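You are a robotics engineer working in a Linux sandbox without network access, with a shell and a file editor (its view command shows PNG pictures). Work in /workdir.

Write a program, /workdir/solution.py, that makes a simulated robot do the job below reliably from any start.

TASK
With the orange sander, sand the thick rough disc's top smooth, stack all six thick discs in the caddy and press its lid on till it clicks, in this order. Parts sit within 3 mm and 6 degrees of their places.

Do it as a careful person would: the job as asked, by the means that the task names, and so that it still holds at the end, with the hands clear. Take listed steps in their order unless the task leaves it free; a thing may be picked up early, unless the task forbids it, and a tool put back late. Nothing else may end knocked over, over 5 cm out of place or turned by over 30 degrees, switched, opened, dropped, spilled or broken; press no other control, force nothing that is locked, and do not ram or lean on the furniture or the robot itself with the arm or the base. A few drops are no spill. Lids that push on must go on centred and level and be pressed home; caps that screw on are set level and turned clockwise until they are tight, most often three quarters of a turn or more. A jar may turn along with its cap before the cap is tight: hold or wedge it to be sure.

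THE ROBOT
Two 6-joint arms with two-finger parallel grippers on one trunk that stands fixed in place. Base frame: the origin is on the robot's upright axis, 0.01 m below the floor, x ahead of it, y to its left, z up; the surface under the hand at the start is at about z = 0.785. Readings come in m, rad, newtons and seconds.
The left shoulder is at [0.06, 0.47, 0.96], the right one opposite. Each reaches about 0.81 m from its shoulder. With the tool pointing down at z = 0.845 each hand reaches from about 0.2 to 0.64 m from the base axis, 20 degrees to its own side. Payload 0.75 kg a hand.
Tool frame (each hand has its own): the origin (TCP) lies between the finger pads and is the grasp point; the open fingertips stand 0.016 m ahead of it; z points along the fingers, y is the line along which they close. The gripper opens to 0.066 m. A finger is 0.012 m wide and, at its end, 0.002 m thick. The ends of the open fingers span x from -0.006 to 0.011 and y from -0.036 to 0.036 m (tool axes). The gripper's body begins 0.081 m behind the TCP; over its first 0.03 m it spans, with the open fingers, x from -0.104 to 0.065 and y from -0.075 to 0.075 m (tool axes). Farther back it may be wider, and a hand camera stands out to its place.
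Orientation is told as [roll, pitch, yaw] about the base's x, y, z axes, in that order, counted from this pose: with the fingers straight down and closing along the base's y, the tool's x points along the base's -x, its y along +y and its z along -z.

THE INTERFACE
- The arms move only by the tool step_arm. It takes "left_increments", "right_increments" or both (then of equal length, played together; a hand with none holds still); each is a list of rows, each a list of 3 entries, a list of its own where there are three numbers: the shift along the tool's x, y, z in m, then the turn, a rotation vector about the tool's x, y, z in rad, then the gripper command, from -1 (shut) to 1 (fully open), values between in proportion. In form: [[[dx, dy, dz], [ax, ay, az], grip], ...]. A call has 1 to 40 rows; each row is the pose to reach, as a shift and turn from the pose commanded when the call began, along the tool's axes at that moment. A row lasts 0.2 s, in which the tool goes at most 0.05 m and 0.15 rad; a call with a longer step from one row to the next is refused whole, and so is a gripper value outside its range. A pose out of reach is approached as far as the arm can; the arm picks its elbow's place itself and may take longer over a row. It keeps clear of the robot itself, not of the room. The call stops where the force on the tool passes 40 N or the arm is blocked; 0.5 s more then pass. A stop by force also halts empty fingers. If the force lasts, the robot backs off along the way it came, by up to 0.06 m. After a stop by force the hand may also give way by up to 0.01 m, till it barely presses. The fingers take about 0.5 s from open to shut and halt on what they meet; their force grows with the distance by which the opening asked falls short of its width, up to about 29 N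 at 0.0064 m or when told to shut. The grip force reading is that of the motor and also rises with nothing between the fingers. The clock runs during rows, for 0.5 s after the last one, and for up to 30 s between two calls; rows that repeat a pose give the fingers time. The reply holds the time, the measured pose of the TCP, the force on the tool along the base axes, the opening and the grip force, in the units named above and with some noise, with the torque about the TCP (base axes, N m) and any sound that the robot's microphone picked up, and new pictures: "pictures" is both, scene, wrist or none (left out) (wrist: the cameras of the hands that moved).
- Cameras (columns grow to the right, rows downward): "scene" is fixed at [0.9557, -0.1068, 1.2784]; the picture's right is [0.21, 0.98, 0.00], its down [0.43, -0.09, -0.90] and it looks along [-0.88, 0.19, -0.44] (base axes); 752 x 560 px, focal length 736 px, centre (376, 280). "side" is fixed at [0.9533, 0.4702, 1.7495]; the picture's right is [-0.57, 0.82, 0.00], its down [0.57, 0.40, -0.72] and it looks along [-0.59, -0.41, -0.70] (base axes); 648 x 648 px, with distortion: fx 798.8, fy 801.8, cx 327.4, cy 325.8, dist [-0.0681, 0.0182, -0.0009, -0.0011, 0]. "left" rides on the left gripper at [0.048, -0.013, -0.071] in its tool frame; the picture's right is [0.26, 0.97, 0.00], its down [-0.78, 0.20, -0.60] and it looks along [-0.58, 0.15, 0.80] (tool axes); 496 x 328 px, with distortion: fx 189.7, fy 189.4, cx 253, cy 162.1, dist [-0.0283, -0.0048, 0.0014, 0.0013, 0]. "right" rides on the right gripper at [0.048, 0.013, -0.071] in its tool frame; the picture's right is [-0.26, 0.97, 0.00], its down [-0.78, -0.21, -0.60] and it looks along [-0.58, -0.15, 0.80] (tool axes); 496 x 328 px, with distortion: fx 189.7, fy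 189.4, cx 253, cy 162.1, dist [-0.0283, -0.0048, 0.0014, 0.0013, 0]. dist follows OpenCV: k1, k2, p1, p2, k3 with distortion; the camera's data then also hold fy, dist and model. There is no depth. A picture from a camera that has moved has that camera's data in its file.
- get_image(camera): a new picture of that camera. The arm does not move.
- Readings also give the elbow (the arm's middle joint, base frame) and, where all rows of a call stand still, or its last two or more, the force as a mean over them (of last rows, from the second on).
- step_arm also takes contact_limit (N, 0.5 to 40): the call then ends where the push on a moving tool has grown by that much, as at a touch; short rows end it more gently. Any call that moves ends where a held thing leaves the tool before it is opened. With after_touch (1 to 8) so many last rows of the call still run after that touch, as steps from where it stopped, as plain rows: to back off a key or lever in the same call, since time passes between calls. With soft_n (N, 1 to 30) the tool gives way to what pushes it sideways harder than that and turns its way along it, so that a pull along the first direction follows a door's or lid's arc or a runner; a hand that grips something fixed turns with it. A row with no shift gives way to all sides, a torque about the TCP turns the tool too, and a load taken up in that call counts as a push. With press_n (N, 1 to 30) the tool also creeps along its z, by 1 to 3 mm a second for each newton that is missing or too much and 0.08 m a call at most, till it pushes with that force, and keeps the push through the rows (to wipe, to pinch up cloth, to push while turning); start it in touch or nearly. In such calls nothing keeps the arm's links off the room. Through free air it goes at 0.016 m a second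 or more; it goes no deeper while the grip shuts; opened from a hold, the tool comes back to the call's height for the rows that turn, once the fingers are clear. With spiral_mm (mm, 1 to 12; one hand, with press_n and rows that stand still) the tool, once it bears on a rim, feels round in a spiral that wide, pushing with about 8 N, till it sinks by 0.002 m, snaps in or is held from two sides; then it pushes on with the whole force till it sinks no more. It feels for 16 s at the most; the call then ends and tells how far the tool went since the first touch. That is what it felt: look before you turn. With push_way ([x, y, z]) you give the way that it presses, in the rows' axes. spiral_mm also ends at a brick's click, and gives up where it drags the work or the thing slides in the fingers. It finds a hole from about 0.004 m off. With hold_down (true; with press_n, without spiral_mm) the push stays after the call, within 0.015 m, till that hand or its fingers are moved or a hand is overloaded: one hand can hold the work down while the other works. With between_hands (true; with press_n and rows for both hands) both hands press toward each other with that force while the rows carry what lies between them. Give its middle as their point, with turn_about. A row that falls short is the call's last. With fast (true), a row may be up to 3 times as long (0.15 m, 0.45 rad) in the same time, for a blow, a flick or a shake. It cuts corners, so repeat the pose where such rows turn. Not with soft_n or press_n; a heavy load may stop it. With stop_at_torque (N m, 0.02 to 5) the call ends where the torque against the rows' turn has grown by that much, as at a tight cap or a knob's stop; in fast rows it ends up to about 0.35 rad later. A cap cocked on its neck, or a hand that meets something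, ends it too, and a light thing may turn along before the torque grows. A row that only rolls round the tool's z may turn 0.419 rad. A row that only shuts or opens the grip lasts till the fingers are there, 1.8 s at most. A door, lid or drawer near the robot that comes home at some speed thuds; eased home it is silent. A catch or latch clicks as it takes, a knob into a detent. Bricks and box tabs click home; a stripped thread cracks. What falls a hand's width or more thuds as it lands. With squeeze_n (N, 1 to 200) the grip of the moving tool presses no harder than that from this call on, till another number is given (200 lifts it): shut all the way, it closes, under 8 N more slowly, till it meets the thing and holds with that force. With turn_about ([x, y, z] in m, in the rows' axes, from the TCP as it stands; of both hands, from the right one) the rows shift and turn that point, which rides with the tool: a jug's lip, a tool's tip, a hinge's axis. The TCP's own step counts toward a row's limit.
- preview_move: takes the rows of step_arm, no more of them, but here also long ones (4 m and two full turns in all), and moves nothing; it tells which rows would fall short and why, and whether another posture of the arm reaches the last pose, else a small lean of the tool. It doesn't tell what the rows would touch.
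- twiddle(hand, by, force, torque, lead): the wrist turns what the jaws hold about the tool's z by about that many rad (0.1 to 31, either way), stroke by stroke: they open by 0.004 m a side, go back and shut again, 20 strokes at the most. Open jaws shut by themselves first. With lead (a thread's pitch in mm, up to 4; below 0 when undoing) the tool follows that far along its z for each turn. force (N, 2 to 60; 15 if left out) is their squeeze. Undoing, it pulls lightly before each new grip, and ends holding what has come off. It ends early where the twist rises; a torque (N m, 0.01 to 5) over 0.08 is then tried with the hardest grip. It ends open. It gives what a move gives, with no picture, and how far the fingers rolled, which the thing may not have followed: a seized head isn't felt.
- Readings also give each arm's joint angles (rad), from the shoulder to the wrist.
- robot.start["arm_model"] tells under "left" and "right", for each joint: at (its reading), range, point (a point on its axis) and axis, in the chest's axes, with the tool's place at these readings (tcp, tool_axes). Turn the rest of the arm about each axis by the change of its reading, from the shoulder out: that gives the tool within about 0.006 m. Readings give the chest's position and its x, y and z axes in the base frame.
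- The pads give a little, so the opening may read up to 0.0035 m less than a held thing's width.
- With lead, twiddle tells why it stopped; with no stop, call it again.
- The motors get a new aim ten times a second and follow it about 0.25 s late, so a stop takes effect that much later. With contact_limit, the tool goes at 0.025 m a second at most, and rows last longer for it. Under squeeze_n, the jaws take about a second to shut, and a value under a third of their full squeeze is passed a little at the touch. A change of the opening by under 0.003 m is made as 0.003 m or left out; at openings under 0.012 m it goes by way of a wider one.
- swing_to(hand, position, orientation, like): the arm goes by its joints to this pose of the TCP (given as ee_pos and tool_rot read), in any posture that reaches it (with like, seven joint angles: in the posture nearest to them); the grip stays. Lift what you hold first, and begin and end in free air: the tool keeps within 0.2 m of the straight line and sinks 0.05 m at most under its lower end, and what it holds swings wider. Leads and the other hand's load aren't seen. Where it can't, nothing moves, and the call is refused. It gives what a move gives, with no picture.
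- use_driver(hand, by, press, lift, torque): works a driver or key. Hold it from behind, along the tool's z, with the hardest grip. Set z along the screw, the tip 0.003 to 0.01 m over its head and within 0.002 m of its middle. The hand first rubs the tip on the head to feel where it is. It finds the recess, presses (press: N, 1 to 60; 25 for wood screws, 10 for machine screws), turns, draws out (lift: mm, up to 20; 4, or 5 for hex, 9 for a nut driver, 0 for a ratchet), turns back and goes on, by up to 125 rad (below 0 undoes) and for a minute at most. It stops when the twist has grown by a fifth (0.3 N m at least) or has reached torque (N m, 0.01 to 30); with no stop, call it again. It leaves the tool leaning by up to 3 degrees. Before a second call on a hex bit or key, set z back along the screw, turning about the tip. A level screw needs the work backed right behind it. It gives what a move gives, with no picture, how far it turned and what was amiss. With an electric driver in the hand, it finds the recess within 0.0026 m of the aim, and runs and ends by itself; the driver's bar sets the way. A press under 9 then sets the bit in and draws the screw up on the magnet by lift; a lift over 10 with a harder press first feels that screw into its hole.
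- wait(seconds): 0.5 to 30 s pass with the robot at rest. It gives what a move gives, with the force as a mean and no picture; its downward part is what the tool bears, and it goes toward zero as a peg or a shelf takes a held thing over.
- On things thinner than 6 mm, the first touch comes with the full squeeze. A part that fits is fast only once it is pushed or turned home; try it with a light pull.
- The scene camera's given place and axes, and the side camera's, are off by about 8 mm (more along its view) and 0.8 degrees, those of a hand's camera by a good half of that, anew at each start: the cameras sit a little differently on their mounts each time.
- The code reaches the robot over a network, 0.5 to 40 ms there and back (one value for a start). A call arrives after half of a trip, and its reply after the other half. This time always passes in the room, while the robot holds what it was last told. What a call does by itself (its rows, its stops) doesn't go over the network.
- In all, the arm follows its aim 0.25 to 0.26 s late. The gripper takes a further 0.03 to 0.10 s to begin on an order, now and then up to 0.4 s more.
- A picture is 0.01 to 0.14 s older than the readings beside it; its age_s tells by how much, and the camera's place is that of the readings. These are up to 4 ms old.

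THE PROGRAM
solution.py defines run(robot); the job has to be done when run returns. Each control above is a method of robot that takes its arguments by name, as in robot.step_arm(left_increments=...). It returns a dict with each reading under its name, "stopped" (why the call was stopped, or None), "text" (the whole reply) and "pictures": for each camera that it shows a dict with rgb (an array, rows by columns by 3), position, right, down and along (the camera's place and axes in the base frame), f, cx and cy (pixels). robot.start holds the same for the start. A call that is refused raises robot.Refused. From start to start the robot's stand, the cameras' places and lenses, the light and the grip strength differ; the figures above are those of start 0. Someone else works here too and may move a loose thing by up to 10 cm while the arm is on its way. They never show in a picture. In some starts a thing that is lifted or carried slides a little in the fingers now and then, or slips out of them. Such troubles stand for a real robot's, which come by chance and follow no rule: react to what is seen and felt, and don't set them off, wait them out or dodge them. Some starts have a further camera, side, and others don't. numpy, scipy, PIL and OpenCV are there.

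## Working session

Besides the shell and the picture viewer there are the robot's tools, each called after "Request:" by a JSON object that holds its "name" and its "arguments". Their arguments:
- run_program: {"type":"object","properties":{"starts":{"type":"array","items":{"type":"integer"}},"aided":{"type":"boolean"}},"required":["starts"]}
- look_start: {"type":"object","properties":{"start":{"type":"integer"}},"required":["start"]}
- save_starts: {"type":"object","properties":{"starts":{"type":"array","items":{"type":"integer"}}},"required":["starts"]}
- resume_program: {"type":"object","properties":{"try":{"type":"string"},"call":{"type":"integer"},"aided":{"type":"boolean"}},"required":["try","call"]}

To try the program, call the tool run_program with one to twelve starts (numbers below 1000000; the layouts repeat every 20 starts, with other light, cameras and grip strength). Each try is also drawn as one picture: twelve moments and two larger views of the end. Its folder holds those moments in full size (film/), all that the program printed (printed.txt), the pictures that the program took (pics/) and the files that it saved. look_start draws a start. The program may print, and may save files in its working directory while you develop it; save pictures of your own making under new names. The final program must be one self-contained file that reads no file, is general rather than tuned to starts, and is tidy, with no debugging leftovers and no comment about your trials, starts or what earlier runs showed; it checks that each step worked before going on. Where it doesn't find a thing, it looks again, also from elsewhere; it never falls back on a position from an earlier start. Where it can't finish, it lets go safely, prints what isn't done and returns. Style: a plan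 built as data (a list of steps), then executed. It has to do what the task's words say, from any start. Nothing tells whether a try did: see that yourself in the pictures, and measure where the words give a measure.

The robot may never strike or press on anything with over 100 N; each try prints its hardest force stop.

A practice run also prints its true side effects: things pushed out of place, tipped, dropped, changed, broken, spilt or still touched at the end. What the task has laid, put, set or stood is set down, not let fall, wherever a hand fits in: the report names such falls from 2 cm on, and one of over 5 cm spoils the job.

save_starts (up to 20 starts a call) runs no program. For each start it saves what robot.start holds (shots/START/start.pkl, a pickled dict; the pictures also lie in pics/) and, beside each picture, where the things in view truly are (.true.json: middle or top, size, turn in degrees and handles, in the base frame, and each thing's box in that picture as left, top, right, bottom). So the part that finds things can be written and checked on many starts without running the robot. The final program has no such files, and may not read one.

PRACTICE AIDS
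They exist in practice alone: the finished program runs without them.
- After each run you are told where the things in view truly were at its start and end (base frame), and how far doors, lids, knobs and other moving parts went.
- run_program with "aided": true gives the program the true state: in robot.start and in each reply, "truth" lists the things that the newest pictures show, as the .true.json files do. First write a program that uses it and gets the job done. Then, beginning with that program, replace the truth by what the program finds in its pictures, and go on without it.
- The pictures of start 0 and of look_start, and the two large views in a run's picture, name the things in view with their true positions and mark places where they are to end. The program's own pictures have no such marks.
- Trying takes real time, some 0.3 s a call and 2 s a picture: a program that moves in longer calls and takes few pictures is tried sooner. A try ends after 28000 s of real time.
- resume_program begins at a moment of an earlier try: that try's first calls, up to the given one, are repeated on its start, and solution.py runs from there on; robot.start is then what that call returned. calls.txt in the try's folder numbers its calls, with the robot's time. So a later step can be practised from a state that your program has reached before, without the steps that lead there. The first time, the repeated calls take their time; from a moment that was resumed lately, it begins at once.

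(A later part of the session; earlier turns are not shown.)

```bash
cd /workdir && for s in 3100 7504 8605; do ls runs/018_start$s/pics/*.png | xargs -n1 basename | tr '\n' ' '; echo; done; cat dev/t.sh; cd dev; ./t.sh 016_start215 6 24 | cut -c1-200
```

```text
000_left.png 000_right.png 000_scene.png 000_side.png 003_scene.png 004_right.png 005_right.png 006_right.png 008_right.png 009_right.png 010_right.png 012_right.png 013_right.png 014_right.png 015_right.png 017_right.png 020_right.png 022_right.png 023_right.png 024_right.png 026_right.png 027_right.png 028_right.png 030_right.png 032_right.png 034_right.png 036_right.png 038_right.png 040_right.png 042_right.png 044_right.png 046_right.png 047_right.png 048_right.png 049_right.png 051_right.png 053_right.png 057_left.png 058_left.png 059_left.png 060_left.png 062_left.png 063_left.png 064_left.png 065_left.png 066_left.png 068_left.png 069_left.png 070_left.png 071_left.png 072_left.png 073_left.png 075_left.png 076_left.png 077_left.png 078_left.png 079_left.png 080_left.png 081_left.png 082_left.png 084_left.png 085_left.png 086_left.png 088_left.png 092_right.png 093_right.png 094_right.png 096_right.png 097_right.png 098_right.png 099_right.png 100_right.png 101_right.png 103_right.png 104_right.png 106_right.png 110_left.png 111_left.png 112_left.png 113_left.png 114_left.png 115_left.png 117_left.png 118_left.png 119_left.png 120_left.png 121_left.png 122_left.png 123_left.png 124_left.png 126_left.png 127_left.png 129_left.png 130_left.png 131_left.png 132_left.png 134_left.png 135_left.png 136_left.png 137_left.png 138_left.png 139_left.png 140_left.png 143_left.png 144_left.png 145_left.png 146_left.png 147_left.png 148_left.png 149_left.png 150_left.png 152_left.png 153_left.png 154_left.png 155_left.png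 156_left.png 157_left.png 158_left.png 160_left.png 161_left.png 163_left.png 164_left.png 165_left.png 166_left.png 167_left.png 168_left.png 169_left.png 170_left.png 171_left.png 172_left.png 175_left.png 176_left.png 177_left.png 178_left.png 179_left.png 180_left.png 181_left.png 182_left.png 183_left.png 184_left.png 186_left.png 187_left.png 188_left.png 190_left.png 191_left.png 192_left.png 193_left.png 194_left.png 195_left.png 197_left.png 198_left.png 206_left.png 
000_left.png 000_right.png 000_scene.png 000_side.png 003_scene.png 004_right.png 005_right.png 006_right.png 008_right.png 009_right.png 010_right.png 011_right.png 013_right.png 014_right.png 018_right.png 019_right.png 020_right.png 022_right.png 023_right.png 024_right.png 025_right.png 027_right.png 028_right.png 030_right.png 032_right.png 034_right.png 036_right.png 038_right.png 040_right.png 042_right.png 044_right.png 045_right.png 046_right.png 048_right.png 049_right.png 051_right.png 055_left.png 056_left.png 057_left.png 059_left.png 060_left.png 061_left.png 062_left.png 063_left.png 065_left.png 066_left.png 067_left.png 068_left.png 069_left.png 070_left.png 071_left.png 073_left.png 074_left.png 075_left.png 076_left.png 077_left.png 078_left.png 080_left.png 081_left.png 082_left.png 084_left.png 088_right.png 089_right.png 090_right.png 092_right.png 093_right.png 094_right.png 095_right.png 096_right.png 099_right.png 102_left.png 103_left.png 105_left.png 106_left.png 107_left.png 108_left.png 109_left.png 110_left.png 111_left.png 113_left.png 114_left.png 115_left.png 116_left.png 117_left.png 119_left.png 120_left.png 122_left.png 123_left.png 124_left.png 125_left.png 126_left.png 127_left.png 128_left.png 130_left.png 131_left.png 132_left.png 133_left.png 134_left.png 135_left.png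 136_left.png 137_left.png 139_left.png 141_left.png 142_left.png 143_left.png 144_left.png 145_left.png 146_left.png 147_left.png 148_left.png 150_left.png 151_left.png 152_left.png 153_left.png 154_left.png 155_left.png 157_left.png 158_left.png 159_left.png 161_left.png 162_left.png 163_left.png 164_left.png 165_left.png 166_left.png 167_left.png 168_left.png 170_left.png 172_left.png 173_left.png 174_left.png 175_left.png 176_left.png 177_left.png 178_left.png 179_left.png 180_left.png 181_left.png 183_left.png 184_left.png 186_left.png 187_left.png 188_left.png 189_left.png 190_left.png 191_left.png 192_left.png 193_left.png 195_left.png 196_left.png 202_left.png 
000_left.png 000_right.png 000_scene.png 000_side.png 003_scene.png 004_right.png 005_right.png 006_right.png 008_right.png 009_right.png 010_right.png 012_right.png 013_right.png 014_right.png 018_right.png 019_right.png 021_right.png 022_right.png 023_right.png 024_right.png 026_right.png 027_right.png 028_right.png 030_right.png 032_right.png 034_right.png 036_right.png 038_right.png 040_right.png 042_right.png 044_right.png 046_right.png 047_right.png 048_right.png 049_right.png 052_right.png 053_right.png 054_right.png 056_right.png 057_right.png 058_right.png 059_right.png 060_right.png 062_right.png 063_right.png 064_right.png 065_right.png 066_right.png 067_right.png 068_right.png 070_right.png 071_right.png 072_right.png 073_right.png 075_right.png 077_right.png 078_right.png 079_right.png 080_right.png 082_right.png 083_right.png 084_right.png 085_right.png 086_right.png 088_right.png 089_right.png 091_right.png 092_right.png 094_right.png 095_right.png 096_right.png 097_right.png 098_right.png 099_right.png 101_right.png 102_right.png 103_right.png 104_right.png 105_right.png 106_right.png 107_right.png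 108_right.png 109_right.png 112_right.png 113_right.png 114_right.png 115_right.png 116_right.png 118_right.png 119_right.png 120_right.png 121_right.png 123_right.png 124_right.png 126_right.png 127_right.png 128_right.png 129_right.png 130_right.png 131_right.png 132_right.png 133_right.png 135_right.png 136_right.png 137_right.png 139_right.png 142_left.png 144_left.png 145_left.png 146_left.png 147_left.png 148_left.png 149_left.png 150_left.png 151_left.png 152_left.png 154_left.png 155_left.png 156_left.png 157_left.png 158_left.png 159_left.png 160_left.png 161_left.png 162_left.png 163_left.png 164_left.png 166_left.png 168_left.png 169_left.png 170_left.png 171_left.png 172_left.png 173_left.png 174_left.png 175_left.png 177_left.png 178_left.png 179_left.png 180_left.png 193_left.png 
#!/bin/bash
# t.sh run from to
awk -v a=$2 -v b=$3 '{n=substr($1,2)+0; if(n>=a&&n<=b) print}' /workdir/runs/$1/trace.txt | sed 's/  */ /g; s/\[ /[/g; s/sanded //; s/the //' | grep -v "${4:-@@@}"
#6 sand/fetch/pick/approach/use r tips [-63.5 -86.4 128.9] corr [-2.5 13.2 13.4] F [-0.9 -0.8 -0.1] op 44.1 
#7 sand/fetch/pick/approach/travel/move r tips [-100.9 -174.9 58.8] corr [-0.9 -0.4 -1.1] F [1.1 0.1 1.3] op 66.1 
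#7 fit sander 0.93 [-100.5 -175.0 0.0] [-0.0 0.0 -0.2] T[-99.1 -175.2 -0.5] t0
#8 sand/fetch/pick/home_in/move r tips [-99.8 -174.5 37.9] corr [-0.0 0.1 0.2] F [0.9 1.3 1.7] op 66.1 
#8 fit sander 0.91 [-100.5 -175.0 0.0] [-0.0 0.0 0.1] T[-99.1 -175.2 -0.5] t0
#9 sand/fetch/pick/home_in/move r tips [-100.4 -175.2 18.6] corr [0.2 -0.3 0.1] F [0.6 0.6 0.9] op 66.1 
#9 fit sander 0.90 [-100.4 -175.0 0.0] [0.0 0.0 0.1] T[-99.1 -175.2 -0.5] t0
#10 sand/fetch/pick r tips [-100.4 -175.4 17.9] corr [0.1 0.1 -0.0] F [-0.8 -0.5 4.5] op 49.8 
#10 fit sander 0.90 [-100.5 -175.1 0.0] [0.0 0.0 0.1] T[-100.1 -175.1 -0.5] t0
#11 EVENT sand/fetch/carry_over/travel/move stopped in row 5 (right hand): held thing left the tool; the commanded pose is now the measured one {'stopped in row 5 (right hand)': 'the held thing left t
#11 TROUBLE sand/fetch/carry_over/travel/move sander is not in the fingers
#14 sand/fetch/pick/approach/travel/move r tips [-101.8 -128.2 59.8] corr [-0.3 0.8 -0.1] F [0.9 0.1 1.3] op 65.7 
#14 fit sander 0.25 [-101.2 -129.2 -0.6] [0.0 0.0 0.1] T[-101.2 -176.0 -0.5] t0
#14 fit sander 0.94 [-101.8 -176.5 0.7] [0.6 -0.4 0.5] T[-101.2 -176.0 -0.5] t0
#14 fit sander 0.96 [-101.2 -176.2 -0.6] [-0.0 -0.0 0.6] T[-101.2 -176.0 -0.5] t0
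#14 SEEK sander True [-101.2 -176.2 -0.6] slant 0 T[-101.2 -176.0 -0.5] t0 0.1s
#15 sand/fetch/pick/approach/travel/move r tips [-100.6 -177.2 58.2] corr [0.1 -0.6 -0.3] F [1.2 0.8 1.0] op 65.7 
#15 fit sander 0.93 [-101.4 -176.3 -0.6] [-0.0 -0.0 0.3] T[-101.2 -176.0 -0.5] t0
#16 sand/fetch/pick/home_in/move r tips [-101.2 -177.1 38.2] corr [0.2 -0.2 0.2] F [-0.6 0.2 1.1] op 65.7 
#16 fit sander 0.91 [-101.5 -176.3 -0.6] [-0.0 -0.0 0.4] T[-101.2 -176.0 -0.5] t0
#17 sand/fetch/pick/home_in/move r tips [-101.1 -176.9 17.8] corr [0.1 -0.4 -0.1] F [1.1 1.4 1.4] op 65.7 
#17 fit sander 0.90 [-101.5 -176.3 -0.6] [-0.0 -0.0 0.5] T[-101.2 -176.0 -0.5] t0
#18 sand/fetch/pick r tips [-101.4 -176.9 17.3] corr [-0.1 0.1 -0.1] F [0.6 0.1 1.6] op 49.8 
#18 fit sander 0.89 [-101.5 -176.4 -0.6] [-0.0 -0.0 0.2] T[-100.2 -176.1 -0.5] t0
#19 sand/fetch/carry_over/travel/move r tips [-101.9 -33.2 77.9] corr [-1.0 2.2 0.1] F [-3.4 -4.0 -0.5] op 49.8 
#19 fit sander 0.89 [-102.3 -32.6 60.2] [1.2 -0.4 0.5] T[-101.2 -32.7 60.5] t1
#19 held [-102.4 -32.6 60.0] slant 1 T[-101.2 -32.7 60.5] t1 
#20 sand/home_in/move r tips [-100.2 -35.2 39.5] corr [-0.1 0.1 0.4] F [0.6 1.5 -0.5] op 49.8 
#20 fit sander 0.88 [-100.4 -34.6 22.0] [0.2 -0.3 0.3] T[-100.4 -34.8 21.5] t1
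#20 held [-100.4 -34.6 21.6] slant 0 T[-100.4 -34.8 21.5] t1 
#21 sand r tips [-101.3 -43.0 34.7] corr [-0.4 -0.3 -0.4] F [-4.0 -9.6 15.6] op 49.8 
#21 fit sander 0.89 [-101.3 -42.6 17.4] [0.1 0.1 -0.2] T[-100.9 -42.8 17.5] t0
#21 held [-101.3 -42.5 16.8] slant 0 T[-100.9 -42.8 17.5] t0 
#22 sand r tips [-97.6 -40.4 34.2] corr [0.2 -0.2 -0.2] F [-3.1 -7.9 12.9] op 49.8 
#22 fit sander 0.89 [-97.8 -40.2 17.5] [0.3 0.3 0.1] T[-97.7 -40.0 17.5] t0
#22 fit sander 0.89 [-97.8 -40.2 17.5] [0.3 0.2 -0.0] T[-97.7 -40.0 17.5] t0
#22 held [-97.8 -40.2 17.5] slant 0 T[-97.7 -40.0 17.5] t0 adj [-0.0 -0.1 1.2 0.0 0.0 -0.0]
#23 sand r tips [-98.2 -41.1 33.8] corr [0.0 0.3 -0.0] F [-3.7 -9.0 11.5] op 49.8 
#23 fit sander 0.88 [-98.3 -41.0 17.5] [0.5 0.5 -0.2] T[-97.7 -41.0 17.5] t1
#23 held [-98.4 -40.8 17.1] slant 1 T[-97.7 -41.0 17.5] t1 
#24 sand r tips [-98.6 -41.3 33.6] corr [-0.1 -0.3 -0.0] F [-4.6 -8.6 12.2] op 49.8 
#24 fit sander 0.89 [-98.9 -41.2 17.5] [0.5 0.5 -0.1] T[-98.7 -40.9 17.5] t1
#24 held [-98.9 -41.0 16.9] slant 1 T[-98.7 -40.9 17.5] t1 
```

```bash
cd /workdir && python3 - <<'EOF'
import cv2, numpy as np
rows=[]
for s,ids in ((3100,(15,17,26,27)),(7504,(13,14,24,25)),(8605,(13,14,24,26))):
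    r=[]
    for i in ids:
        im=cv2.imread(f'runs/018_start{s}/pics/{i:03d}_right.png'); im=cv2.resize(im,(420,278))
        cv2.putText(im,f'{s} #{i}',(5,18),0,0.6,(0,255,255),2); r.append(im)
    rows.append(np.hstack(r))
cv2.imwrite('v/slip018.png',np.vstack(rows))
EOF
```

```text
(no output)
```

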